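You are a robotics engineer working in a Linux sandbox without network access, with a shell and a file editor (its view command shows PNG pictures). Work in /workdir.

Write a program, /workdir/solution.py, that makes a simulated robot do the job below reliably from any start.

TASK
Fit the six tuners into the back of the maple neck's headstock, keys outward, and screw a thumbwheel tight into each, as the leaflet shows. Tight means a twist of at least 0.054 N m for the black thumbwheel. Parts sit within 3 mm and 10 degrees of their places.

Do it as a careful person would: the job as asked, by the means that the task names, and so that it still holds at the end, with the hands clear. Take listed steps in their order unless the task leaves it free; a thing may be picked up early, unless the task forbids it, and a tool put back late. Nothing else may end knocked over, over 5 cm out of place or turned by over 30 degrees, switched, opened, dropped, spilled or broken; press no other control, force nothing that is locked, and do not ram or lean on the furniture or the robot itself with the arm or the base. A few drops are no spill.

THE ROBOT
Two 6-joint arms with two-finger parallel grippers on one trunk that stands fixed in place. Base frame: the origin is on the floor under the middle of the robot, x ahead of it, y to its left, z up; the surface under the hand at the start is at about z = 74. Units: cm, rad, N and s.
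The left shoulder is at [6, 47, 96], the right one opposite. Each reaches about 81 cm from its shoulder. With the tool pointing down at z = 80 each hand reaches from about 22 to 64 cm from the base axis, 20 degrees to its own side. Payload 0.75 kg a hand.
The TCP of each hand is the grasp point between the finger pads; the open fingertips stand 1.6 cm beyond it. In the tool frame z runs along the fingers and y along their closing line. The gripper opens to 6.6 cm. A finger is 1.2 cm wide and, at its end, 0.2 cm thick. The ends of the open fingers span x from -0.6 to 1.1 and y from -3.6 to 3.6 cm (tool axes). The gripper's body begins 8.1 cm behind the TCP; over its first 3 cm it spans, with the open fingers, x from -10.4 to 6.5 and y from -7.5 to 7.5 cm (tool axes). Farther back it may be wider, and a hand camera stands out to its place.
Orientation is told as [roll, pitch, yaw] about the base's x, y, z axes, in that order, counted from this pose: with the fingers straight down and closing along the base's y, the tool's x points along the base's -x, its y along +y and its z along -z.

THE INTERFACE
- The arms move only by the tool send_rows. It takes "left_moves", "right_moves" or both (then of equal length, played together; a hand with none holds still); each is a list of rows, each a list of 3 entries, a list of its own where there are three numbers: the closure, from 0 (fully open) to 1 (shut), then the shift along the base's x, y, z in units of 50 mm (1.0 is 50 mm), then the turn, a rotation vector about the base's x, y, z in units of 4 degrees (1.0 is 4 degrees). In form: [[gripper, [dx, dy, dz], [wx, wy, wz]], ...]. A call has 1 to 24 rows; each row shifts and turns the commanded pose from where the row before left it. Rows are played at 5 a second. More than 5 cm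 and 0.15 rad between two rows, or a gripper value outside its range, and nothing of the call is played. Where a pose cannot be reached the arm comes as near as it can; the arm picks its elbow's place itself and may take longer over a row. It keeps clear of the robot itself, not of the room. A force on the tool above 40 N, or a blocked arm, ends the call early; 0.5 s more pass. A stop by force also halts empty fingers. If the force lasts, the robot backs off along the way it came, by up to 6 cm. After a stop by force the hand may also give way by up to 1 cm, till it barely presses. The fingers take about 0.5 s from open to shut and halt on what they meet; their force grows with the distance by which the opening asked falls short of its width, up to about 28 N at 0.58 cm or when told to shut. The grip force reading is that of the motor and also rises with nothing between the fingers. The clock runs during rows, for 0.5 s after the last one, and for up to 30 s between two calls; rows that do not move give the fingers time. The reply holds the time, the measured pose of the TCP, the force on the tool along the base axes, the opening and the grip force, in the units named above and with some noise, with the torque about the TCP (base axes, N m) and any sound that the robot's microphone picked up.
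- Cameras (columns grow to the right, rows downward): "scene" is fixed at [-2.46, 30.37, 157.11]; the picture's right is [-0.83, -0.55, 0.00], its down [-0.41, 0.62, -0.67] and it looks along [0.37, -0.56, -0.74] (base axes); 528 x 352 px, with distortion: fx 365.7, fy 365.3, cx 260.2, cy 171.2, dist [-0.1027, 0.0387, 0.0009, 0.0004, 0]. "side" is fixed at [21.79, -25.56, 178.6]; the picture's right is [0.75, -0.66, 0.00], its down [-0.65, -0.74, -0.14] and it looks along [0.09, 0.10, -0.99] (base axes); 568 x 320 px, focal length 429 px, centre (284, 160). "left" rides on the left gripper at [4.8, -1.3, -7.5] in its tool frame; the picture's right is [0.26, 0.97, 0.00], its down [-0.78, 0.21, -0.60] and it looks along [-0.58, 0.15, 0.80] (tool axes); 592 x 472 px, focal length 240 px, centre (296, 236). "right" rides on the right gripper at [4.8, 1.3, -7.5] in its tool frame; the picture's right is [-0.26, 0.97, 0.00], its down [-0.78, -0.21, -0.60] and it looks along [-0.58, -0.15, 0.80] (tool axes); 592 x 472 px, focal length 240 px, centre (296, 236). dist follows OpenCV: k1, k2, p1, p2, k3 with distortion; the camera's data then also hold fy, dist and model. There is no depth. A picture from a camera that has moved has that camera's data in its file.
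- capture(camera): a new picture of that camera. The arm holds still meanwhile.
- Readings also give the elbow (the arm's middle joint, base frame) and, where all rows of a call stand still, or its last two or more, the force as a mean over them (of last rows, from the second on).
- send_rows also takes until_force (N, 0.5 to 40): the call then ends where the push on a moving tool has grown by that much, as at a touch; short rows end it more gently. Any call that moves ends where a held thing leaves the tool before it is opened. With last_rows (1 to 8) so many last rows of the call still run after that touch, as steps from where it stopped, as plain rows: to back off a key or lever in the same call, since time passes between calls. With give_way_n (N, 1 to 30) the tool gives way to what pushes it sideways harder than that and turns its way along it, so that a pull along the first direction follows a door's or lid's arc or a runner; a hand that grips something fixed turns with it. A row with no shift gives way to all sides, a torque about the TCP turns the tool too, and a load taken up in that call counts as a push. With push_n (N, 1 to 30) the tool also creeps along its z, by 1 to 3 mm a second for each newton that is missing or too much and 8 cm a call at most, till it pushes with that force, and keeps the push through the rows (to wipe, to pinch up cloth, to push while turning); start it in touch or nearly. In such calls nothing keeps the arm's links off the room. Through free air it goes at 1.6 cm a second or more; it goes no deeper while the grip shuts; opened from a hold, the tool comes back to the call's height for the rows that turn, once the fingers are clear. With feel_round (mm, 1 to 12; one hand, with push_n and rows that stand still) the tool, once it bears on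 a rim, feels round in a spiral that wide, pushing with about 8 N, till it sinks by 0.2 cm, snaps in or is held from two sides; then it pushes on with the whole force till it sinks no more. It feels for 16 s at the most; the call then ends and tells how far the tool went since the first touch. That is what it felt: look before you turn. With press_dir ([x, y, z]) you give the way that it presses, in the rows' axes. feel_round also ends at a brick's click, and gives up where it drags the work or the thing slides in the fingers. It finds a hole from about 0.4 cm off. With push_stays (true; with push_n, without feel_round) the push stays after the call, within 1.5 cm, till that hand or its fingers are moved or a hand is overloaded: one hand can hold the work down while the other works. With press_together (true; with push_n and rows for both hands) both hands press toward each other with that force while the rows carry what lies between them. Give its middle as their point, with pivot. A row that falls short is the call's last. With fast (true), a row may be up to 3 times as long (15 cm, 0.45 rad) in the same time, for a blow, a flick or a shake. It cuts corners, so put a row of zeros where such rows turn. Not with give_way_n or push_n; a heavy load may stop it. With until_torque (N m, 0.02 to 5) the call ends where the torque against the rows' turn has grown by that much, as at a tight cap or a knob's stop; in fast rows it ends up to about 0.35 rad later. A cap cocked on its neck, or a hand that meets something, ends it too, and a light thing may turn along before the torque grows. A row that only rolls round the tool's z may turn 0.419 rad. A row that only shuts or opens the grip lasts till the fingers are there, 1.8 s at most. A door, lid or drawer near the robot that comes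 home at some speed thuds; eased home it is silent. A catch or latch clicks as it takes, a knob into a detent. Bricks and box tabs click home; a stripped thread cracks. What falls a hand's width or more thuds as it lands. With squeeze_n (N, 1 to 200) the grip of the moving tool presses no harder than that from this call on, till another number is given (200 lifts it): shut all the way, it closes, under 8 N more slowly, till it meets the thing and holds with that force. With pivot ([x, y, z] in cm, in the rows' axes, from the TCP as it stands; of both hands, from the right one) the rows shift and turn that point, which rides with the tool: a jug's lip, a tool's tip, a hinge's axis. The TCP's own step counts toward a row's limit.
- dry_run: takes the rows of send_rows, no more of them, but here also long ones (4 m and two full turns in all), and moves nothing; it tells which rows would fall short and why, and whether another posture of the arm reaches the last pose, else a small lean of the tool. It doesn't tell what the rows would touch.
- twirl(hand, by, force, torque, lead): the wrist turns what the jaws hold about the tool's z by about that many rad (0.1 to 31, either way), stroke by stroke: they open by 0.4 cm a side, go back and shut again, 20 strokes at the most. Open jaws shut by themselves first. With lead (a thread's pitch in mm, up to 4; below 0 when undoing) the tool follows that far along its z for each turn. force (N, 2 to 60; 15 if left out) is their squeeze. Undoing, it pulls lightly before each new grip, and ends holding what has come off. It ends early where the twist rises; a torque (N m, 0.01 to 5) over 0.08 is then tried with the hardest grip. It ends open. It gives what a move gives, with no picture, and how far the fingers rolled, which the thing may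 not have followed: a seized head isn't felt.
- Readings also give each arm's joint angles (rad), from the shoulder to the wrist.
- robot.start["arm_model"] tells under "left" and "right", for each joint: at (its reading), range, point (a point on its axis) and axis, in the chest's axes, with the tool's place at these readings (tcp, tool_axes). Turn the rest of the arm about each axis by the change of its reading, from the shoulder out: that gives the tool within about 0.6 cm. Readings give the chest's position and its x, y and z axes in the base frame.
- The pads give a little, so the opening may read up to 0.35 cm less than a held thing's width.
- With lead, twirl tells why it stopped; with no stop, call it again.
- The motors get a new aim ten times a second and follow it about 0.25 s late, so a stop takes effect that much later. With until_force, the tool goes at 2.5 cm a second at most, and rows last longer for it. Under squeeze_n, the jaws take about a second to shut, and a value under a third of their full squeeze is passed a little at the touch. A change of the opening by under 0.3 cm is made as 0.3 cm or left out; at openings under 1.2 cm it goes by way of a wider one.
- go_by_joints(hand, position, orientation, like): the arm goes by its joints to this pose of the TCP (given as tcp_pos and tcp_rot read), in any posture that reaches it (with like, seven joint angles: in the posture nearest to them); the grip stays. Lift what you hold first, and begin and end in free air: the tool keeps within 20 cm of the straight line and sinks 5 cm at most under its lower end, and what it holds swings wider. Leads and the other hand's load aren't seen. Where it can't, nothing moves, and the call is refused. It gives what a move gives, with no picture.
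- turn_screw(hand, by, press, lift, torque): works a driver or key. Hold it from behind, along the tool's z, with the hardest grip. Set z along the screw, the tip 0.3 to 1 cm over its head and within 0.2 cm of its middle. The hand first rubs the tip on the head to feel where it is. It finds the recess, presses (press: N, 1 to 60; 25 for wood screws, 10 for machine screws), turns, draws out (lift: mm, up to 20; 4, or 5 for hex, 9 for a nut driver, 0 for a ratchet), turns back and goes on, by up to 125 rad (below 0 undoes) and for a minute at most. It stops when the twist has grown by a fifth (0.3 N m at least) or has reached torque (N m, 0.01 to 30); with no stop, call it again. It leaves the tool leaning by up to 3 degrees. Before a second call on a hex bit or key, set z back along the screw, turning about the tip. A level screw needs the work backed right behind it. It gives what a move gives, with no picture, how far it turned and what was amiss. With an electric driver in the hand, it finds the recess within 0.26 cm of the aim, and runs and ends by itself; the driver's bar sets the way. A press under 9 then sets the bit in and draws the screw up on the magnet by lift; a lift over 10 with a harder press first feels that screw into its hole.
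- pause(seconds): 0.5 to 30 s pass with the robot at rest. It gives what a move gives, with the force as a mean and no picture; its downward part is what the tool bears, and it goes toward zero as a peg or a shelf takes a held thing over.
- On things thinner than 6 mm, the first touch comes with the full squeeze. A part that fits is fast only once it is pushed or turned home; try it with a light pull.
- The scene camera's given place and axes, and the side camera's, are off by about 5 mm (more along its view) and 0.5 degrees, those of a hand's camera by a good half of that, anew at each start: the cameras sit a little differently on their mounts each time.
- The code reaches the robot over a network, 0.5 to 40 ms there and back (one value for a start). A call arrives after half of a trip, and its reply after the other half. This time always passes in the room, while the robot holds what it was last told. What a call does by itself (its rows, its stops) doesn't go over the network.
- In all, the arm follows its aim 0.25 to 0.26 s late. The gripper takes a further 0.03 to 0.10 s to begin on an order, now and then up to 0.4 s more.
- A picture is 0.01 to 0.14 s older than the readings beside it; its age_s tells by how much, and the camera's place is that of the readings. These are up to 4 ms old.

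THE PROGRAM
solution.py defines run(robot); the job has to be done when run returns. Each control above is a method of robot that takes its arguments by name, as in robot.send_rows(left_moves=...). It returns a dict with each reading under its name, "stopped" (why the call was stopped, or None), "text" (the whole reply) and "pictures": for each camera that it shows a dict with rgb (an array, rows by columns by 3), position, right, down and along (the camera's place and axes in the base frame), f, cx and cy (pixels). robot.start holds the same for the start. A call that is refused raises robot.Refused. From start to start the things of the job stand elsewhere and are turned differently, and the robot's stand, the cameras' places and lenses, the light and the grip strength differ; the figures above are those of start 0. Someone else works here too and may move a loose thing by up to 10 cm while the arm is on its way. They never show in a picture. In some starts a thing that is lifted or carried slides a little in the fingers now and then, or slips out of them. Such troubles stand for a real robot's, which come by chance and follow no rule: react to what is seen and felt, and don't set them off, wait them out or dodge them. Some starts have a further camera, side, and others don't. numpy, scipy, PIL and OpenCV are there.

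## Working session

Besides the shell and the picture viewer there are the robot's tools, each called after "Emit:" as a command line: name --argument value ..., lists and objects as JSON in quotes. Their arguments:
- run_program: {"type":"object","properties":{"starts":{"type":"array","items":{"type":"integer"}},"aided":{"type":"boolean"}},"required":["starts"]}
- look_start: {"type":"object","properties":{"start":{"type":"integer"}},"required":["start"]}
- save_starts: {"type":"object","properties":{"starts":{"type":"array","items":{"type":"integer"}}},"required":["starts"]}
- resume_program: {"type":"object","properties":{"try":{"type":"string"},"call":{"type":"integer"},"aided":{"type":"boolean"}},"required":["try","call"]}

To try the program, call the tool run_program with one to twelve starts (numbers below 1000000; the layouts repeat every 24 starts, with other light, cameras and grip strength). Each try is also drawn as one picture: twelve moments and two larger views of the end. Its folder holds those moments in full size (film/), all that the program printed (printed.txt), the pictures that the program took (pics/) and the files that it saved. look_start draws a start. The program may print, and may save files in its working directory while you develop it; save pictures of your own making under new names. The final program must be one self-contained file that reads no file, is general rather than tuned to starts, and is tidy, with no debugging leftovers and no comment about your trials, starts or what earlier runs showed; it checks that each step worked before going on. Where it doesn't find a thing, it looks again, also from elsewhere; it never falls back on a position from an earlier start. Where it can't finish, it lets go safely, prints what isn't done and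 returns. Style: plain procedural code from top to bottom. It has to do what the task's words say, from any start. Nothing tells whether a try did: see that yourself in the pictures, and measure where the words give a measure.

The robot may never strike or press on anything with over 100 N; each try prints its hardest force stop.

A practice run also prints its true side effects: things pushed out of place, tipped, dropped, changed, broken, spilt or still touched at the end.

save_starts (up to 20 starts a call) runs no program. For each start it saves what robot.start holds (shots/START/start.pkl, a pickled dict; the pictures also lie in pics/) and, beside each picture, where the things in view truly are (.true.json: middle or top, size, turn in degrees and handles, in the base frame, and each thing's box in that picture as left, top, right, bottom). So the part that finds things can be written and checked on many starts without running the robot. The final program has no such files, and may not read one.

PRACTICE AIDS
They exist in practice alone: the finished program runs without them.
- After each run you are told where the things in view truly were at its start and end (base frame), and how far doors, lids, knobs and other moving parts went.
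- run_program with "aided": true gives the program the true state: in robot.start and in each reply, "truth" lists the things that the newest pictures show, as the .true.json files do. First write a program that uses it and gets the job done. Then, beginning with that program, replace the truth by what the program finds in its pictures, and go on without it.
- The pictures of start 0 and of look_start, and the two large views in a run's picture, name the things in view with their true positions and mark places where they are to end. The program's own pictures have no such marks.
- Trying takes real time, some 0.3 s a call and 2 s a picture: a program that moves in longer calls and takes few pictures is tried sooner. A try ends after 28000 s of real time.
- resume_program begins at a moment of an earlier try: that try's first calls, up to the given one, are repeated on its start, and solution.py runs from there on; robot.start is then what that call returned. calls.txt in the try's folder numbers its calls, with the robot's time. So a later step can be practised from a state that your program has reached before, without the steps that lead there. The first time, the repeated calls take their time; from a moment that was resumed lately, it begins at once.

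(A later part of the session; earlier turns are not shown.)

```bash
cd /workdir && cat src/a_head.py src/b_arm.py
```

```text
"""Fit six tuners into a guitar headstock and screw a thumbwheel tight into each.

The right arm does the work, leaning its hand where the headstock lies beyond its
upright reach. Everything is found with the right hand's camera. Lengths are in cm.
"""
from types import SimpleNamespace

import cv2
import numpy as np
from scipy import ndimage
from scipy.optimize import least_squares
from scipy.spatial.transform import Rotation

UP = np.array([0.0, 0.0, 1.0])
TOOL_DOWN = np.diag([-1.0, 1.0, -1.0])

# The arm: links, joint limits, and the lever from each joint to the fingertips.
ELBOW_OFFSET, UPPER_ARM, FOREARM, HAND = 5.955, 30.0, 30.0, 19.97
REACH = 60.2
JOINT_MIN = np.array([-2.9, -1.7, 0.1, -2.95, -1.75, -2.95])
JOINT_MAX = np.array([2.9, 1.22, 3.0, 2.95, 2.1, 2.95])
JOINT_LEVER = np.array([60, 60, 35, 12, 21, 3])

# The hand. Its poses are those of the pinch point, just inside the fingertips.
PINCH = np.array([0.3, 0.0, 1.2])
FULL_OPENING = 6.6
# Sections of a finger in the tool frame: z, least x, greatest x, thickness.
FINGER = np.array([[1.62, -0.19, 0.79, 0.4], [-0.9, -1.12, 1.3, 1.46], [-3.2, -2.0, 1.95, 2.0],
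                   [-4.4, -2.45, 3.0, 2.1], [-6.2, -2.8, 3.0, 2.1]])
# Grids of x, y and z that outline the rest: rail, camera (twice), rear bracket (twice) and motor.
HAND_BODY = (((-2.3, 2.5), np.linspace(-7.5, 7.5, 7), (-8.1,)), ((5.7,), (0.3, 2.3), (-7.4,)),
             ((6.5,), (0.3, 2.3), (-8.5,)), ((-10.4,), (-3, -1, 1, 3), (-9.8,)),
             ((-12,), (-3, -1, 1, 3), (-12.3,)), ((-4, 3.3), (-3, 0, 3), (-10.5, -14, -18)))

# The headstock, in its own frame: x across, y toward the tip, z up from its back.
TABLE_Z = 74.0
FACE_Z = TABLE_Z + 4.6
POST_HOLES = np.array([[2.7 * side, 4.0 * k, 0] for side in (1, -1) for k in (-1, 0, 1)])
PIN_HOLES = POST_HOLES + np.outer(np.sign(POST_HOLES[:, 0]), [0.8, 0, 0]) + [0, 1.05, 0]
ALL_HOLES = np.vstack([POST_HOLES, PIN_HOLES])
HOLE_RADII = np.repeat([0.493, 0.17], 6)
WALL_Y = -56
# Boxes in the same frame, as middle, half size and the level of the top: the table, the headstock,
# the neck, its cradle's board and two pairs of cheeks, the leaflet, the next bench's tools and the wall.
FIXTURES = (((0, 0), (99, 99), TABLE_Z), ((0, 0.8), (4.4, 8.8), FACE_Z), ((0, -33), (2.7, 25), FACE_Z + 0.3),
            ((0, -24), (4.4, 33), TABLE_Z + 1), ((0, -16.7), (4, 1.8), TABLE_Z + 3.8),
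            ((0, -53), (4.5, 3), TABLE_Z + 3.8), ((34, 0), (20, 60), 105), ((0, 39), (60, 20), FACE_Z + 1.5),
            ((0, WALL_Y - 20), (99, 20), 200))
STAND_X, STAND_Z = 19, 84.5

# The blocks that the parts come in: half length and width, and the level of the top.
BLOCKS = (((8.25, 4), TABLE_Z + 3.2), ((6.6, 4), TABLE_Z + 1.6))
KINDS = ["treble", "bass", "wheel"]
COUNTS = {"treble": 3, "bass": 3, "wheel": 6}
# The leaflet's order, far side first; on each side the hole farthest from the arm comes first.
ORDER = (2, 1, 0, 5, 4, 3)

# Heights of a thumbwheel's middle over its tuner's seat: the stem entered, and screwed home.
WHEEL_ENTERED, WHEEL_HOME = 1.7, 1.4
# Its thread is three turns long; fingers that turn on past the stop slip at over twice the twist asked for.
NEAR_STOP, PAST_STOP = 2.4, 3.7
# The share of a turn that each stroke loses to the give of the pads and the tuner.
STROKE_PLAY = 0.004

# Choosing grips: the most lean in degrees, how much wider than a part the fingers open.
MOST_LEAN = 67
TAKE_GAP, RELEASE_GAP, STROKE_GAP = 1.2, 0.7, 1.1
# A grip across the gear box's corner would turn a tuner that hangs free in a hole.
CORNER_WIDTH = 2.38
STOPOVER_COST = 3
PUSH_LENGTH = 5
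# The soft arm presses when it is aimed beyond what it touches: how far, and how much inward.
STROKE_PRESS, SEATING_PRESS, PRESS_SLANT = 0.8, 1.6, 0.25
# Where to aim at a hole, try after try: outward and sideways from its middle.
AIMS = ((0, 0), (-0.15, 0), (-0.25, -0.12), (0, 0.15))
MOST_SETBACKS = 25
SQUEEZE = {"treble": 200, "bass": 200, "wheel": 18}

# Views of one place, as swing from the arm's own heading, lean and distance.
CALIBRATION_VIEWS = ((0, 0, 13), (-40, 20, 13), (-42, 45, 14), (0, 45, 14), (45, 45, 14), (40, 15, 14), (0, 25, 20))
CLOSE_VIEWS = ((42, 25, 13), (0, -5, 13), (-42, 25, 13))


# ---------------------------------------------------------------- geometry

def turn(vector):
    return cv2.Rodrigues(np.asarray(vector, float))[0]


def turn_vector(rot):
    return Rotation.from_matrix(rot).as_rotvec()


def angle_between(rot, other):
    return np.linalg.norm(turn_vector(rot @ other.T))


def about_y(angle):
    return turn([0, angle, 0])


def about_z(angle):
    return turn([0, 0, angle])


def unit(vectors):
    return vectors / np.linalg.norm(vectors, axis=-1, keepdims=True)


def leaning(heading, lean, flipped=False):
    """Tool axes that lean toward a heading (degrees), the camera underneath unless flipped."""
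    rot = about_z(np.radians(heading)) @ about_y(-np.radians(lean)) @ TOOL_DOWN
    return rot @ about_z(np.pi) if flipped else rot


def finger_sections(opening):
    """The corners of both fingers, section by section, about the pinch point."""
    return np.array([[[[x, side * (opening / 2 + y), z] for x, y in ((a, 0), (a, thick), (b, thick), (b, 0))]
                      for z, a, b, thick in FINGER] for side in (-1, 1)]) - PINCH


def hand_points():
    """Points on the shut hand about the pinch point, and which way along y each goes as it opens."""
    sections = finger_sections(0)
    rings = [sections[:, k] + share * (sections[:, k + 1] - sections[:, k])
             for k, count in enumerate((6, 3, 1, 1)) for share in np.arange(count) / count]
    fingers = np.concatenate(rings, 1)
    body = np.array([[x, y, z] for xs, ys, zs in HAND_BODY for x in xs for y in ys for z in zs]) - PINCH
    return np.vstack([*fingers, body]), np.repeat([-1, 1, 0], [fingers.shape[1]] * 2 + [len(body)])


HAND_POINTS, HAND_SIDES = hand_points()


# ---------------------------------------------------------------- the arm

def forward(arm, q):
    """The pinch point, the tool axes and the Jacobian at these joint angles."""
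    rot, point = np.eye(3), arm.shoulder
    axes, points = [], []
    links = ([0, 0, 0], [ELBOW_OFFSET, 0, UPPER_ARM], [0, 0, FOREARM], [0, 0, 0], [0, 0, HAND], PINCH)
    for angle, axis, link in zip(q, (2, 1, 1, 2, 1, 2), links):
        axes.append(rot[:, axis])
        points.append(point)
        rot = rot @ (about_z(angle) if axis == 2 else about_y(angle))
        point = point + rot @ link
    return point, rot, np.vstack([np.cross(axes, point - np.array(points)).T, np.transpose(axes)])


def inverse(arm, point, rot, roll=0.0):
    """The joint angles for one pose or many, and the distance from shoulder to wrist.

    The elbow is up; of the wrist's two ways, it takes that with the forearm's roll nearer the given one.
    """
    wrist = point - rot @ (PINCH + HAND * UP) - arm.shoulder
    span, upper = np.linalg.norm(wrist, axis=-1), np.hypot(ELBOW_OFFSET, UPPER_ARM)
    crook = np.arctan2(ELBOW_OFFSET, UPPER_ARM)
    bend = np.arccos(np.clip((span ** 2 - upper ** 2 - FOREARM ** 2) / (2 * upper * FOREARM), -1, 1))
    rise = np.arctan2(FOREARM * np.sin(bend), upper + FOREARM * np.cos(bend))
    swing, pitch = np.arctan2(wrist[..., 1], wrist[..., 0]), np.arccos(wrist[..., 2] / span) - rise + bend
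    forearm = Rotation.from_euler("ZY", np.stack([swing, pitch], -1).reshape(-1, 2)).as_matrix()
    m = np.swapaxes(forearm.reshape(rot.shape), -1, -2) @ rot
    way = np.where(m[..., 0, 2] * np.cos(roll) + m[..., 1, 2] * np.sin(roll) < 0, -1, 1)
    q = [swing, pitch - bend - crook, bend + crook, np.arctan2(way * m[..., 1, 2], way * m[..., 0, 2]),
         way * np.arccos(np.clip(m[..., 2, 2], -1, 1)), np.arctan2(way * m[..., 2, 1], -way * m[..., 2, 0])]
    return np.stack(q, -1), span


def within_reach(arm, point, rot):
    """A point drawn in, by half a cm at most, as far as the shoulder's stop demands."""
    points = point + np.linspace(0, 0.5, 21)[:, None] * unit((arm.shoulder - point) * [1, 1, 0])
    shoulder = inverse(arm, points, np.tile(rot, (len(points), 1, 1)))[0][:, 1] - arm.joint_error[1]
    return points[np.sum(shoulder[:-1] > JOINT_MAX[1])]


def joint_path(arm, poses, roll):
    """The joint readings at which the hand truly has these poses, one after the other."""
    path = []
    for point, rot in poses:
        q = inverse(arm, within_reach(arm, point, rot), rot, roll)[0]
        path.append(q - arm.joint_error)
        roll = q[3]
    return path


def room(arm, point, rot):
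    """Roughly how many cm a pose lies within the arm's reach and its joints' limits, and off a straight wrist."""
    q, span = inverse(arm, point, rot)
    spare = np.minimum(q - arm.joint_error - JOINT_MIN, JOINT_MAX - q + arm.joint_error) * [20, 15, 20, 10, 10, 10]
    return np.min([REACH - span, spare.min(-1), 12 * (np.abs(q[..., 4]) - 0.08)], axis=0)


def note_reading(arm, reading):
    rot = Rotation.from_euler("xyz", reading["right_tcp_rot"]).as_matrix() @ TOOL_DOWN
    arm.reading = reading
    arm.q = inverse(arm, reading["right_tcp_pos"] + rot @ PINCH, rot, reading["right_joint angles"][4])[0]
    arm.point, arm.rot, arm.jacobian = forward(arm, arm.q + arm.joint_error)
    arm.opening = reading["right_gripper_width"]


def tcp_pose(arm, q):
    point, rot, _ = forward(arm, q)
    return point - rot @ PINCH, rot


def softness(q):
    """Where each joint's aim lies from the joint at rest, and how far from there it starts to follow."""
    out = ELBOW_OFFSET * np.cos(q[1]) + UPPER_ARM * np.sin(q[1]) + FOREARM * np.sin(q[1] + q[2])
    return np.array([0, 2 - 0.56 * out, -6, 0, -1.5, 0]) / 1000, np.array([2.2, 5 + 0.32 * out, 3, 2, 2.5, 2.5]) / 1000


def go_by_joints(arm, q):
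    """Go to nearby joint angles. This sets the commanded pose afresh, which rows only ever shift."""
    aim = q + softness(q)[0]
    position, rot = tcp_pose(arm, aim)
    orientation = Rotation.from_matrix(rot @ TOOL_DOWN).as_euler("xyz")
    try:
        reading = arm.robot.go_by_joints(hand="right", position=position.tolist(), orientation=orientation.tolist(),
                                         like=np.insert(aim, 2, 0).tolist())
    except arm.robot.Refused:
        return False
    note_reading(arm, reading)
    arm.aim, arm.way, arm.doubt = aim, np.zeros(6), 0
    return True


def play(arm, aims, opening=None, **options):
    """Send joint aims as rows, with one opening or one for each. False if the robot stopped."""
    if opening is None:
        opening = arm.asked_opening
    position, rot = tcp_pose(arm, arm.aim)
    rows = []
    for aim, width in zip(aims, np.broadcast_to(opening, len(aims))):
        next_position, next_rot = tcp_pose(arm, aim)
        shift, spin = next_position - position, turn_vector(next_rot @ rot.T)
        count = int(max(np.linalg.norm(shift) / 4.9, np.linalg.norm(spin) / 0.147)) + 1
        row = [float(1 - width / FULL_OPENING), (shift / count / 5).tolist(),
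               (spin / count / np.radians(4)).tolist()]
        rows += [row] * count
        position, rot = next_position, next_rot
    arm.asked_opening = width
    for first in range(0, len(rows), 24):
        try:
            note_reading(arm, arm.robot.send_rows(right_moves=rows[first:first + 24], **options))
        except arm.robot.Refused:
            arm.doubt = 1
            return False
        arm.doubt += 0.025
        if arm.reading["stopped"] or "commanded pose" in arm.reading["text"]:
            arm.aim, arm.way, arm.doubt = arm.q + softness(arm.q)[0], np.zeros(6), 1
            return False
    arm.aim = inverse(arm, position + rot @ PINCH, rot, arm.q[3])[0]
    if np.linalg.norm(tcp_pose(arm, arm.q)[0] - position) > 4:
        arm.doubt = 1
        return False
    return True


def led(arm, path):
    """Aims that take up each joint's friction, lead it along a path, and then ease the shoulder."""
    aims, last, lead = [], arm.q, arm.aim - arm.q
    for q in path:
        sag, slack = softness(q)
        moving = np.clip(np.abs(q - last) / 0.002, 0, 1)
        arm.way = np.where(moving > 0.5, np.sign(q - last), arm.way)
        before, lead = lead, lead + moving * (sag + slack * np.sign(q - last) - lead)
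        aims += [last + lead] * int(abs(lead[1] - before[1]) > 0.01 > abs(q[1] - last[1]) / 4) + [q + lead]
        last = q
    eased = aims[-1].copy()
    eased[1] = last[1] + sag[1]
    return aims + [aims[-1], eased]


def straight(arm, point, rot, step):
    spin = turn_vector(rot @ arm.rot.T)
    count = int(max(np.linalg.norm(point - arm.point) / step, np.linalg.norm(spin) / 0.12)) + 1
    return joint_path(arm, [(arm.point + share * (point - arm.point), turn(share * spin) @ arm.rot)
                            for share in np.arange(1, count + 1) / count], arm.q[3])


def glide(arm, point, rot=None, step=0.5):
    """A short straight move."""
    return play(arm, led(arm, straight(arm, point, arm.rot if rot is None else rot, step)))


def travel(arm, point, rot, opening=None):
    """Go to a pose by way of the free air above the parts. False if the arm didn't get there."""
    floor = FACE_Z + (3.8 if arm.held is None else 7)
    if arm.doubt >= 1:
        if arm.point[2] < floor - 0.5:
            glide(arm, np.r_[arm.point[:2], floor + 0.5], step=1.5)
        go_by_joints(arm, arm.q)
    begin, end = (np.r_[p[:2], max(p[2], floor)] for p in (arm.point, point))
    path = straight(arm, begin, arm.rot, 1.5) if begin[2] > arm.point[2] else []
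    kept = len(path)
    descent = joint_path(arm, [(p, rot) for p in np.linspace(point, end, int(np.ceil((end - point)[2] / 1.5)) + 1)], 0)
    first, last = path[-1] if path else arm.q, descent[-1]
    count = int(np.max(np.abs(last - first) / [0.07, 0.08, 0.14, 0.2, 0.13, 0.2])) + 2
    crossing = first[4] * last[4] < 0
    for share in np.arange(1, count + 1) / count:
        q = first + share * (last - first)
        here, axes, _ = forward(arm, q + arm.joint_error)
        dip = max(floor - here[2], FACE_Z + 3 - here[2] - (HAND_POINTS @ axes[2]).min(), 0)
        q = q - [0, dip / 45 * (share < 1), 0, 0, 0, 0]
        if not crossing or q[4] * np.sign(first[4]) > 0.08:
            path.append(q)
        elif q[4] * np.sign(last[4]) > 0.08 or share == 1:
            if (path and not play(arm, led(arm, path))) or not go_by_joints(arm, q):
                return False
            path, kept, crossing = [q], 0, False
    aims = led(arm, path + descent[-2::-1])
    openings = [arm.asked_opening if k <= kept or opening is None else opening for k in range(len(aims))]
    return play(arm, aims, openings) and np.linalg.norm(point - arm.point) < 1.5


def nudge(arm, point, rot):
    """A fine step. The shoulder has the most friction, so it rests where the others can do the work."""
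    weight = np.array([1, 1, 1, 3, 3, 3])
    jacobian = arm.jacobian * weight[:, None] * [1, 0, 1, 1, 1, 1]
    error = np.r_[point - arm.point, turn_vector(rot @ arm.rot.T)] * weight
    step = np.linalg.solve(jacobian.T @ jacobian + 0.3 * np.eye(6), jacobian.T @ error)
    if np.linalg.norm(error - jacobian @ step) > 0.08:
        return glide(arm, point, rot)
    sag, slack = softness(arm.q)
    way = np.sign(step) * (np.abs(step) * JOINT_LEVER > 0.02)
    lead = arm.aim - arm.q + slack * (way - arm.way) * np.abs(way) * 0.75
    lead[1] = arm.aim[1] - arm.q[1]
    arm.way = np.where(way == 0, arm.way, way)
    return play(arm, [arm.q + lead + 0.9 * step * np.abs(way)] * 2)


def settle(arm, point, rot, across=0.08, upright=0.15):
    """Nudge until the hand is within these distances of a place. False if the robot stopped."""
    for _ in range(8):
        error = point - arm.point
        if np.linalg.norm(error[:2]) < across and abs(error[2]) < upright:
            break
        if not nudge(arm, point, rot):
            return False
    return True


def move_to(arm, point, rot, across=0.08, upright=0.15):
    """Glide to a pose and settle there. False if something is in the way."""
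    point = within_reach(arm, point, rot)
    return (glide(arm, point, rot) and np.linalg.norm(point - arm.point) < 1
            and settle(arm, point, rot, across, upright) and np.linalg.norm(point - arm.point) < 0.35 + upright)


def rise(arm, height):
    return glide(arm, arm.point + height * UP, step=0.7)


def relax(arm):
    """Stop pressing, so that the hand stays where it is when it opens."""
    if not go_by_joints(arm, arm.q):
        arm.way = np.zeros(6)
        play(arm, [arm.q + softness(arm.q)[0]] * 2)


def grip(arm, opening, **options):
    return play(arm, [arm.aim] * 2, opening, **options)


def take_arm(robot):
    """Park the left hand out of the way and take charge of the right arm."""
    start = robot.start
    shoulder = np.add(start["arm_model"]["right"]["point"][1], np.round(start["chest position"], 1))
    arm = SimpleNamespace(robot=robot, shoulder=shoulder, joint_error=np.zeros(6), way=np.zeros(6),
                          asked_opening=FULL_OPENING, doubt=1, held=None, wall=-np.inf)
    note_reading(arm, start)
    arm.aim = arm.q
    picture = start["pictures"]["right"]
    axes = Rotation.from_matrix(np.transpose([picture["right"], picture["down"], picture["along"]])).as_matrix()
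    arm.mount = arm.given_mount = ((picture["position"] - arm.point) @ arm.rot, arm.rot.T @ axes)
    shift = (np.array([28, 30, 108]) - start["left_tcp_pos"]) / 5
    count = int(np.linalg.norm(shift) / 0.9) + 1
    robot.send_rows(left_moves=[[0, (shift / count).tolist(), [0, 0, 0]]] * count)
    return arm
```

```bash
cd /workdir && cat src/f_plan.py && cat t101.py t100.py && cat src/z_dev.py && cat rs.py
```

```text
# ---------------------------------------------------------------- choosing grips

def wheel_grips():
    """Ways to hold a thumbwheel, as (middle of the fingertips, approach, closing line, width, cost)."""
    options = [([0.33, 0, 0.47], [-1, 0, 0], [0, 0, 1], 0.66, 2)]
    for degrees in range(0, 181, 5):
        s, c = np.sin(np.radians(degrees)), np.cos(np.radians(degrees))
        height = min(0.47 - 0.55 * c + 0.2 * s * c, 0.62 - 0.47 * s if degrees > 100 else 1)
        options.append(([-0.45 * s, 0, height], [-s, 0, -c], [0, 1, 0], 1.8, 0))
        # At the end of its reach the arm needs a shallower grip.
        if 55 <= degrees <= 65:
            options.append(([0.25 - 0.45 * s, 0, height], [-s, 0, -c], [0, 1, 0], 1.8, 0.7))
    return options


def tuner_grips():
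    """The same for a tuner: by the box's face or corner, end to end, by the drum, key, bushing or post."""
    options = []

    def add(skew, tips, approach, closing, width, cost):
        rot = about_z(-np.radians(skew))
        options.append((rot @ tips, rot @ approach, rot @ closing, width, cost))

    for degrees in range(-135, 136, 5):
        s, c = np.sin(np.radians(degrees)), np.cos(np.radians(degrees))
        height = 0.18 + 0.47 * abs(s) + 0.4 * max(-c, 0)
        if -65 <= degrees <= 60:
            add(0, [-0.19, 0.15 - 0.6 * s, height], [0, -s, -c], [1, 0, 0], 2.24, 0)
        add(0, [-0.3 - 0.55 * s, 1.48, height], [-s, 0, -c], [0, 1, 0], 4.8, 1.5)
        if 30 <= degrees <= 65:
            add(-23, [-0.7, 1.635, height], [-s, 0, -c], [0, 1, 0], 5.15, 4)
        for skew, depth in ((-8, 0.3), (0, 0.42), (10, 0.45), (20, 0.42)) if degrees >= 20 else ():
            cost = 8 - 10 * depth + 0.1 * abs(skew)
            add(skew, [0.47 * abs(c) - depth, 0, height], [-s, 0, -c], [0, 1, 0], 1.85, cost)
        if abs(degrees) <= 120 and degrees % 10 == 0:
            add(0, [-0.93 - 0.4 * s, 3.1 - 0.4 * c, 0.48], [-s, -c, 0], [0, 0, 1], 0.68, 0.7)
        for skew in range(-33, 30, 12) if degrees >= 80 and degrees % 10 == 0 else ():
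            add(skew, [-0.4 * s, 0, -1.75 - 0.4 * c], [-s, 0, -c], [0, 1, 0], 0.5, 2)
            add(skew + 180, [-0.4 * s, 0, -1.85 - 0.4 * c], [-s, 0, -c], [0, 1, 0], 0.5, 2)
            if degrees >= 90:
                add(skew, [-0.4 * s, 0, -0.9 - 0.6 * c], [-s, 0, -c], [0, 1, 0], 0.92, 2.5)
    for degrees in (30, 40, 45, 50, 55, 57.5, 60, 62.5):
        s, c = np.sin(np.radians(degrees)), np.cos(np.radians(degrees))
        for skew in (-26, -29, -32, -35):
            for depth, raised in ((0.8, 0), (0.8, 0.3), (0.55, 0.3)):
                cost = 11 - 5 * depth + 3 * raised + 0.3 * abs(skew + 29)
                add(skew, [-0.26, depth, 0.18 + 0.47 * s + raised], [0, s, -c], [1, 0, 0], CORNER_WIDTH, cost)
    return options


def all_grips(kind):
    """The hand's poses in a part's frame, with the camera on either side."""
    mirror = np.array([1, -1 if kind == "bass" else 1, 1])
    grips = []
    for tips, approach, closing, width, cost in wheel_grips() if kind == "wheel" else tuner_grips():
        z = mirror * approach
        for y in (mirror * closing, -mirror * closing):
            grips.append(SimpleNamespace(point=mirror * tips - 0.4 * z, rot=np.transpose([np.cross(y, z), y, z]),
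                                         width=width, cost=cost))
    return grips


GRIPS = {kind: all_grips(kind) for kind in KINDS}


def hand_at(part, hold):
    return part.point + part.rot @ hold.point, part.rot @ hold.rot


def pose_costs(arm, prisms, points, rots, openings):
    """How awkward each pose of the hand is: by lean, reach and clearance. Infinite where it won't do."""
    costs = np.full(len(points), np.inf)
    lean, askew = np.degrees(np.arccos(np.clip(-rots[:, 2, 2], -1, 1))), np.abs(rots[:, 2, 1])
    tried = np.nonzero((lean < MOST_LEAN) & (askew < 0.6))[0]
    if len(tried):
        spare = np.min([room(arm, points[tried] + height * UP, rots[tried]) for height in (0, 2, 4)], axis=0)
        q = inverse(arm, points[tried], rots[tried])[0]
        above = inverse(arm, points[tried] * [1, 1, 0] + (FACE_Z + 7) * UP, rots[tried], q[:, 3])[0]
        smooth = (q[:, 4] * above[:, 4] > 0) & (np.abs(q[:, 3] - above[:, 3]) < 0.8)
        wrist = 0.15 * (q[:, 3] ** 2 + q[:, 5] ** 2) + 2 * (q[:, 4] < 0)
        costs[tried] = np.where((spare > -0.5) & smooth, 4 * np.exp(-np.maximum(spare, -1) / 1.2) + wrist, np.inf)
        costs[tried] += 20 * np.maximum(0.1 - spare, 0)
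    costs += (lean / 60) ** 2 + 0.1 * np.maximum(lean - 55, 0) + 20 * np.maximum(askew - 0.4, 0)
    costs += 2 * np.maximum(rots[:, 2, 0], 0)
    tried = np.nonzero(np.isfinite(costs))[0]
    padding = np.float32(0.1 + 0.035 * np.linalg.norm(HAND_POINTS, axis=1))
    for first in range(0, len(tried), 200):
        some = tried[first:first + 200]
        hand = HAND_POINTS + (openings[some, None] / 2 * HAND_SIDES)[..., None] * [0, 1, 0]
        hand = np.float32(points[some, None] + hand @ rots[some].transpose(0, 2, 1))
        near = prisms[beside(prisms, points[some]).min(0) < 18]
        above = hand[..., 2:] - np.float32(near[:, -1])
        aside = beside(near, hand)
        gaps = np.hypot(np.maximum(aside, 0), np.maximum(above, 0)) + np.minimum(np.maximum(aside, above), 0)
        gaps = (gaps - padding[:, None]).min(1)
        costs[some] += np.where(gaps.min(1) > -0.35, 1.5 * np.exp(-np.maximum(gaps, -1) / 0.3).sum(1), np.inf)
        costs[some] += 25 * np.maximum(-0.1 - gaps.min(1), 0)
    return costs


def hold_costs(arm, prisms, parts, holds, gap):
    """The costs of the hand at each part (rows) in each grip (columns), open by a gap."""
    hold_points, hold_rots = np.array([hold.point for hold in holds]), np.array([hold.rot for hold in holds])
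    points = np.array([part.point + hold_points @ part.rot.T for part in parts])
    rots = np.array([part.rot @ hold_rots for part in parts])
    openings = np.tile([hold.width + gap for hold in holds], len(parts))
    return pose_costs(arm, prisms, points.reshape(-1, 3), rots.reshape(-1, 3, 3), openings).reshape(len(parts), -1)


def alike(part):
    """The poses in which a part fills the same room."""
    return [new_part(part.kind, part.point, part.rot @ about_z(angle), part.sunk)
            for angle in np.radians(np.arange(0, 360, 10) if part.kind == "wheel" else [0])]


def free_spots(bench, prisms):
    """Five roomy places on the mat, not far from the headstock."""
    points = bench_grid(bench.head, TABLE_Z)[24::6, 80:-40:6].reshape(-1, 3)
    points = points[points[:, 0] < bench.head.point[0]]
    worth = np.minimum(beside(prisms[1:], points).min(1), 6) - 0.05 * np.linalg.norm(points - bench.head.point, axis=1)
    spots = []
    for _ in range(5):
        spots.append(points[worth.argmax()])
        worth[np.linalg.norm(points - spots[-1], axis=1) < 5] = -99
    return spots


def stopovers(bench, kind, prisms):
    """Poses on free patches of the mat, where a part can be laid down and taken anew."""
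    poses = []
    for spot in free_spots(bench, prisms):
        for up in STOPOVER_RESTS[kind]:
            lying = resting(kind, up, TABLE_Z)
            shape = np.vstack(PIECES[kind]) @ lying.rot.T
            for rot in (about_z(yaw) for yaw in np.radians(np.arange(0, 360, 15))):
                point = lying.point + (spot - rot @ (shape.min(0) + shape.max(0)) / 2) * [1, 1, 0]
                if beside(prisms[1:], point + shape[::9] @ rot.T).min() > 0.8:
                    poses.append(new_part(kind, point, rot @ lying.rot))
    return poses


def choose(arm, bench, kind, prisms, holds, so_far, goals):
    """The grip and the pose to take a part to next: a goal or, where that is too awkward, a stopover.

    Returns the grip's index and the pose, or None.
    """
    costs = hold_costs(arm, prisms, goals, holds, RELEASE_GAP) + so_far
    costs += [[20 * (beside(prisms[prisms[:, -1] > goal.point[2] + 0.4], goal.point).min() < 1.2 and kind != "wheel")]
              for goal in goals]
    targets = list(goals)
    stops = stopovers(bench, kind, prisms) if costs.min() > STOPOVER_COST + 4 else []
    if stops:
        finish = hold_costs(arm, prisms, goals, GRIPS[kind], RELEASE_GAP).min(0) + [hold.cost for hold in GRIPS[kind]]
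        ending = [hold for hold, cost in zip(GRIPS[kind], finish) if np.isfinite(cost)]
        usable = np.nonzero(np.isfinite(so_far))[0]
        if ending and len(usable):
            retake = (hold_costs(arm, prisms, stops, ending, TAKE_GAP) + finish[np.isfinite(finish)]).min(1)
            more = np.full((len(stops), len(holds)), np.inf)
            more[:, usable] = hold_costs(arm, prisms, stops, [holds[k] for k in usable], RELEASE_GAP)
            costs, targets = np.vstack([costs, more + so_far + retake[:, None] + STOPOVER_COST]), targets + stops
    row, column = np.unravel_index(costs.argmin(), costs.shape)
    return (column, targets[row], costs.min()) if np.isfinite(costs.min()) else None


def plan_take(arm, bench, part, goals):
    """The part's pose (one of those alike) and the grip in which to take it; None if there is none."""
    prisms, poses, holds = obstacles(bench, part), alike(part), GRIPS[part.kind]
    costs = hold_costs(arm, prisms, poses, holds, TAKE_GAP) + [hold.cost for hold in holds]
    costs += bench.luck.uniform(0, 2 * np.clip(bench.setbacks - 2, 0, 4), costs.shape)
    choice = choose(arm, bench, part.kind, prisms, holds, costs.min(0), goals)
    return choice and (poses[costs[:, choice[0]].argmin()], holds[choice[0]], choice[1], choice[2])


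def plan_push(arm, bench, part):
    """How shut fingers can best push a hemmed-in part to more room: their first place, their way and their axes."""
    others, middle = obstacles(bench, part), middle_of(part)
    shape = part.point + np.vstack(PIECES[part.kind]) @ part.rot.T
    walls, level = others[others[:, -1] > shape[:, 2].min() + 0.5], shape[:, 2].min()
    rots = np.array([leaning(heading, lean) for heading in range(-90, 151, 30) for lean in (0, 15, 30, 45)])
    options = []
    for axes in map(about_z, np.radians(np.arange(0, 360, 15))):
        local, way = (shape - middle) @ axes, PUSH_LENGTH * axes[:, 0]
        start = np.r_[middle[:2], level + 1] + (local[np.abs(local[:, 1]) < 0.8, 0].min() - 1) * axes[:, 0]
        gaps = [beside(walls, shape[::5] + share * way).min() for share in (0, 0.25, 0.5, 0.8)]
        if min(gaps) > min(gaps[0], 0.5) - 0.3:
            costs = sum(pose_costs(arm, prisms, np.tile(start + share * way, (len(rots), 1)), rots, np.zeros(len(rots)))
                        for share, prisms in ((0, obstacles(bench)), (0.5, others), (1, others)))
            options.append((costs.min() - 4 * min(gaps[-1], 3), start, way, rots[costs.argmin()]))
    cost, *push = min(options, key=lambda option: option[0], default=[np.inf])
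    return push if np.isfinite(cost) else None


def plan_twist(arm, bench, tuner, seat):
    """How shut fingers can best push a tuner round toward its seat: the places that they pass, and their axes."""
    twist = twist_from(seat, tuner)
    rots = np.array([leaning(heading, lean) for heading in range(-60, 121, 10) for lean in range(0, 66, 5)])
    tips = finger_sections(0)[:, 0].reshape(-1, 3) @ rots.transpose(0, 2, 1)
    foot = np.c_[tips.mean(1)[:, :2], tips[..., 2].min(1)]
    options = []
    for place, way in TWIST_PUSHES * [1, -1 if tuner.kind == "bass" else 1, 1]:
        lever = np.cross(way, place)[2] * np.sign(twist)
        path, costs = [], 2 / lever if lever > 0 else np.inf
        for share, gap in ((0, 0.5), (0.1, -0.1), (0.4, -0.2), (0.7, -0.25), (1, -0.3)):
            axes = about_z(twist - share * np.clip(twist, -0.9, 0.9)) @ seat.rot
            back = ((tips - foot[:, None]) @ axes @ way).max(1, keepdims=True) + gap
            path.append(seat.point + (place - back * way) @ axes.T - foot)
            prisms = obstacles(bench, tuner) if share else obstacles(bench)
            costs = costs + pose_costs(arm, prisms, path[-1], rots, np.zeros(len(rots))) / 5
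        options.append((costs.min(), np.array(path)[:, costs.argmin()], rots[costs.argmin()]))
    cost, *push = min(options, key=lambda option: option[0])
    return push if np.isfinite(cost) else None


def tuner_seat(bench, hole):
    seat = new_part(KINDS[hole // 3], bench.head.point + bench.head.rot @ POST_HOLES[hole],
                    bench.head.rot @ about_z(-np.pi / 2), sunk=True)
    seat.hole = hole
    return seat


def wheel_seats(bench, hole):
    """The poses of a thumbwheel just entered in a tuner."""
    seats = alike(new_part("wheel", [*bench.tuners[hole].point[:2], FACE_Z + WHEEL_ENTERED], np.eye(3), sunk=True))
    for seat in seats:
        seat.hole = hole
    return seats
from off import *
import glob,os,re
from multiprocessing import Pool
def dark(w,views):
    pts=w.point+np.vstack([cone((0.65,0.8),(0.3,0.8)),[[0,0,.8]]])
    out=[]
    for v in views:
        val=sample(v.rgb,project(v,pts)).max(1)
        ref=np.percentile(v.rgb[:360:4,::4].max(2),75)
        out.append((np.percentile(val,80),ref,sees(v,pts).mean()))
    return np.array(out)
def one(run):
    L=load(run);P=pics(L,'review');R=[]
    holes={int(m[0]):int(m[1]) for m in re.findall(r'\[(\d+) \d+s c\d+\] review: (\d)',open(f'runs/{run}/out.txt').read())}
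    d=[e for e in L if e['kind']=='mark'][0]['d']
    for k,e in enumerate(P):
        if e['n'] not in holes or k<2: continue
        h=holes[e['n']];V=[mkview(x) for x in P[k-2:k+1]];B=copy.deepcopy(e['bench'])
        track_neck(B,V);seat=tuner_seat(B,h);t=fit_part(seat,V)
        G=[new_part("wheel",t.point+z*UP,np.eye(3),True) for z in (1.4,1.7,2.0)]
        w=max((fit_part(g,V,(0.15,0.15,0.3,0.05,0.05,0.05)) for g in G),key=belief)
        T=[np.array(x['centre'])+d for v in V for x in v.truth if x['name'].startswith('black')]
        on=[x for x in T if np.linalg.norm(x[:2]-seat.point[:2])<.6 and x[2]>79.8]
        R.append(dict(run=run,n=e['n'],h=h,on=on[0][2] if on else 0,score=w.score,off=w.point-t.point,z=w.point[2],dk=dark(w,V),dk0=dark(new_part('wheel',seat.point+1.55*UP,np.eye(3)),V),ts=t.score,had=B.tuners[h] is not None,x=seat.point[0]))
    return R
if __name__=='__main__':
    runs=[r.split('/')[1] for r in sorted(glob.glob('runs/04[4-9]*/log.pkl')+glob.glob('runs/051*/log.pkl'))]
    R=sum(Pool(2).map(one,runs,1),[]);pickle.dump(R,open('dk.pkl','wb'));print(len(R))
from off import *
L=load(sys.argv[1]);a,b=int(sys.argv[2]),int(sys.argv[3])
P=[e for e in pics(L,'review') if a<=e['n']<=b]
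ims=[];full=[]
for e in P:
    v=mkview(e);B=e['bench'];h=int(sys.argv[4]);seat=tuner_seat(B,h)
    w=new_part('wheel',seat.point+1.5*UP,np.eye(3),True)
    ims.append(label(crop(v,w.point,[],half=45,sc=4),f"{e['n']} d{np.linalg.norm(v.position-w.point):.1f}"));full.append(bgr(v,.8))
grid(ims,3);grid(full[:3],3,'v/b.png')


# ---- dev
import pickle,time,base64,zlib
np.set_printoptions(precision=2,suppress=True,linewidth=200)
_print=print;OUT=open('out.txt','w')
def print(*a,**k): _print(*a,file=OUT,flush=True)
LOG=[];TAG=[''];G=SimpleNamespace(arm=None,bench=None,d=np.zeros(3),n=0)
_snap=snap;_play=play
class Proxy:
    def __init__(s,r): s.r=r;s.start=r.start;s.Refused=r.Refused;s.truth=r.start.get('truth') or []
    def __getattr__(s,k):
        f=getattr(s.r,k)
        def call(**a):
            c=f(**a);G.n+=1;s.truth=c.get('truth') or []
            if k=='capture': s.raw=c['pictures'][a['camera']]
            return c
        return call
def state(arm): return pickle.loads(pickle.dumps({k:v for k,v in vars(arm).items() if k not in('robot','reading')}))
def bstate():
    if G.bench is None: return None
    def cl(x):
        if isinstance(x,list): return [cl(y) for y in x]
        if isinstance(x,SimpleNamespace): return SimpleNamespace(**{k:cl(v) for k,v in vars(x).items() if k!='views'})
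        return x.copy() if isinstance(x,np.ndarray) else x
    return cl(G.bench)
def snap(arm):
    v=_snap(arm);d={k:x for k,x in vars(v).items() if k not in('rgb','tone','free','corners')}
    pic=dict(arm.robot.raw);pic['rgb']=cv2.imencode('.png',pic['rgb'])[1]
    LOG.append(dict(kind='pic',tag=TAG[0],view=d,pic=pic,truth=arm.robot.truth,arm=state(arm),t=arm.reading['time'],n=G.n,bench=bstate()));return v
def play(arm,aims,opening=None,**o):
    r=_play(arm,aims,opening,**o)
    x=[l for l in arm.reading['text'].split('\n') if not l.startswith(('left','right','chest','time'))]
    x=[l for l in x if not l.startswith('stops so far')]
    if x and ('push_n' not in o or 'limit' in str(x) or 'VERB' in globals()): print('!!',G.n,TAG[0],arm.reading['time'],x)
    LOG.append(dict(kind='go',tag=TAG[0],arm=state(arm),t=arm.reading['time'],n=G.n,truth=arm.robot.truth,text=x,rd={k:v for k,v in arm.reading.items() if k.startswith('right')}));return r
def dump(): pickle.dump(LOG,open('log.pkl','wb'))
def desc(R): return f"h{np.degrees(np.arctan2(R[1,2],R[0,2])):.0f} l{np.degrees(np.arccos(-R[2,2])):.0f}{' flip' if R[2,0]>.05 else ''} s{np.degrees(np.arcsin(R[2,1])):.0f}"
def centre(p): return p.point+(p.rot@[-.4,1.45*(1 if p.kind=='treble' else -1),-.6] if p.kind!='wheel' else 0)
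def tr(p):
    T=[t for t in G.arm.robot.truth if t['name'].startswith({'wheel':'black'}.get(p.kind,p.kind))]
    if not T: return ''
    t=min(T,key=lambda t:np.linalg.norm(t['centre']-centre(p)+G.d));return f" |true{np.array(t['centre'])+G.d-centre(p)} y{t['yaw']:.0f} t{t['tilt']}"
def pd(p,t=True):
    if p is None: return 'None'
    return f"{p.kind[0]}{'*' if p.sunk else ''}{p.point} y{np.degrees(np.arctan2(p.rot[1,0],p.rot[0,0])):.0f} t{np.degrees(np.arccos(np.clip(p.rot[2,2],-1,1))):.0f} s{p.score:.2f}"+(f" hole{p.hole}" if p.hole is not None else '')+(tr(p) if t else '')
def wrap(name,show,tag=True):
    if name not in globals(): return
    f=globals()[name]
    def g(*a,**k):
        old=TAG[0]
        if tag: TAG[0]=name
        t=time.process_time();r=f(*a,**k);TAG[0]=old
        s=show(r,*a)
        if s is not None: print(f"[{G.n} {G.arm.reading['time']:.0f}s c{time.process_time()-t:.0f}] {name}: {s}",flush=True)
        return r
    globals()[name]=g
def sh_head(r,arm):
    n=[t for t in arm.robot.start.get('truth') or [] if 'neck' in t['name']]
    if n and r: G.d=np.r_[r.point[:2]-np.array(n[0]['centre'][:2])-[0,24.2],0]
    return r and f"{r.point} yaw {np.degrees(turn_vector(r.rot)[2]):.1f} d{G.d} err{arm.joint_error*1000}"
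def sh_hold(r,arm,v):
    p=held_part(arm);return f"{r} open{arm.opening} at{(p.point-arm.point)@arm.rot} hold{arm.held.point} z{arm.held.rot[:,2]} {pd(p)}"
wrap('find_headstock',sh_head)
wrap('survey',lambda r,arm,b:f"{[x[[0,1,6]].round(1).tolist() for x in b.blocks]}"+''.join('\n     '+pd(p) for p in b.loose))
wrap('inspect',lambda r,arm,b,p:f"{pd(r)} n={len(b.loose)}")
wrap('take',lambda r,arm,b,p,pose,hold:f"{r} w{hold.width} {desc(hand_at(pose,hold)[1])} open{arm.opening} "+(pd(held_part(arm)) if arm.held else ''))
wrap('still_there',lambda r,p,v:(lambda s:f"{r} {s:.2f}" if s<.6 else None)(fit_part(p,[v],(0.1, 0.1, 0.1, 0.05, 0.05, 0.05)).score),False)
wrap('check_hold',sh_hold,False)
wrap('carry',lambda r,arm,*a:pd(r,False)+' '+desc(arm.rot))
wrap('press_down',lambda r,arm,*a:f"{pd(held_part(arm))}" if arm.held else f"{arm.point} f{arm.reading['right_contact_force']}")
wrap('twist_home',lambda r,arm,b,p,t:f'{pd(p)} {desc(arm.rot)}')
wrap('plan_twist',lambda r,*a:r and f'{r[0].tolist()[0]} {r[0][-1]} {desc(r[1])}' or 'NONE')
wrap('press_home',lambda r,arm,b,p:f"{pd(p)} {desc(arm.rot)}")
wrap('move_to',lambda r,arm,p,*a:None if r else f'FAILED off{arm.point-p}',False)
wrap('lay_down',lambda r,arm,b,p:pd(b.loose[-1]))
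wrap('insert',lambda r,arm,t,*a:f"{r} off{held_part(arm).point-t.point} {pd(held_part(arm))}")
wrap('plan_push',lambda r,*a:r and f'{r[0]} {r[1]} {desc(r[2])}' or 'NONE')
wrap('let_go',lambda r,*a:None)
wrap('stroke',lambda r,*a:None if r else 'FAILED')
wrap('tighten',lambda r,*a:None)
wrap('plan_strokes',lambda r,*a:r and f"l{np.degrees(np.arccos(-r[0].rot[2,2])):.0f} {r[1][[0,-1]]}" or 'NONE')
wrap('review',lambda r,arm,b,h:f"{h} head{b.head.point[:2]} true{[(np.array(t['centre'])+G.d+[0,24.2,1])[:2] for t in arm.robot.truth if 'neck' in t['name']][:1]} n={len(b.loose)} {pd(b.tuners[h])}"+(f"\n        {pd(b.wheels[h])}" if b.wheels[h] else ''))
def mark(r,arm,b,*a):
    LOG.append(dict(kind='mark',n=G.n,arm=state(arm),bench=bstate(),d=G.d));return f"MARK {''.join(str(sum(bool(x[h]) for x in(b.tuners,b.wheels,[t>=PAST_STOP for t in b.turns]))) for h in range(6))} turns{np.round(b.turns,1)}"
wrap('next_step',mark)
def resume(robot,blob):
    e=pickle.loads(zlib.decompress(base64.b64decode(blob)));G.n=e['n'];G.d=e['d']
    arm=SimpleNamespace(robot=robot,**e['arm']);arm.reading=robot.start;note_reading(arm,robot.start);G.arm=arm;G.bench=e['bench'];return arm,e['bench']
def begin(robot):
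    arm=G.arm=take_arm(robot)
    head=find_headstock(arm)
    bench=G.bench=new_bench(head)
    survey(arm,bench);print(mark(0,arm,bench),G.n);return arm,bench
_gw=grip_wheel
def grip_wheel(arm,hold):
    z=arm.point[2];n=G.n;r=_gw(arm,hold)
    if G.n>n+1 or not r: print(f"     w[{G.n}] grip_wheel {r} dz {arm.point[2]-z:.2f} open {arm.opening}")
    return r
# rs.py run call exp : dev build that resumes from a mark or any logged call
import sys,pickle,zlib,base64,os,sol
L=pickle.load(open(f'runs/{sys.argv[1]}/log.pkl','rb'));M=[e for e in L if e['kind']=='mark'];n=int(sys.argv[2])
e=[e for e in M if e['n']==n]
if e: e=e[0]
else:
    print([e['n'] for e in M])
    e=dict(n=n,arm=[e for e in L if e['n']==n][-1]['arm'],bench=[e for e in L if e['n']<=n and e.get('bench')][-1]['bench'],d=M[0]['d'])
os.system(f'./b.sh {sys.argv[3]}')
open('solution.py','a').write('\nBLOB=%r\n'%base64.b64encode(zlib.compress(pickle.dumps(e))))
```

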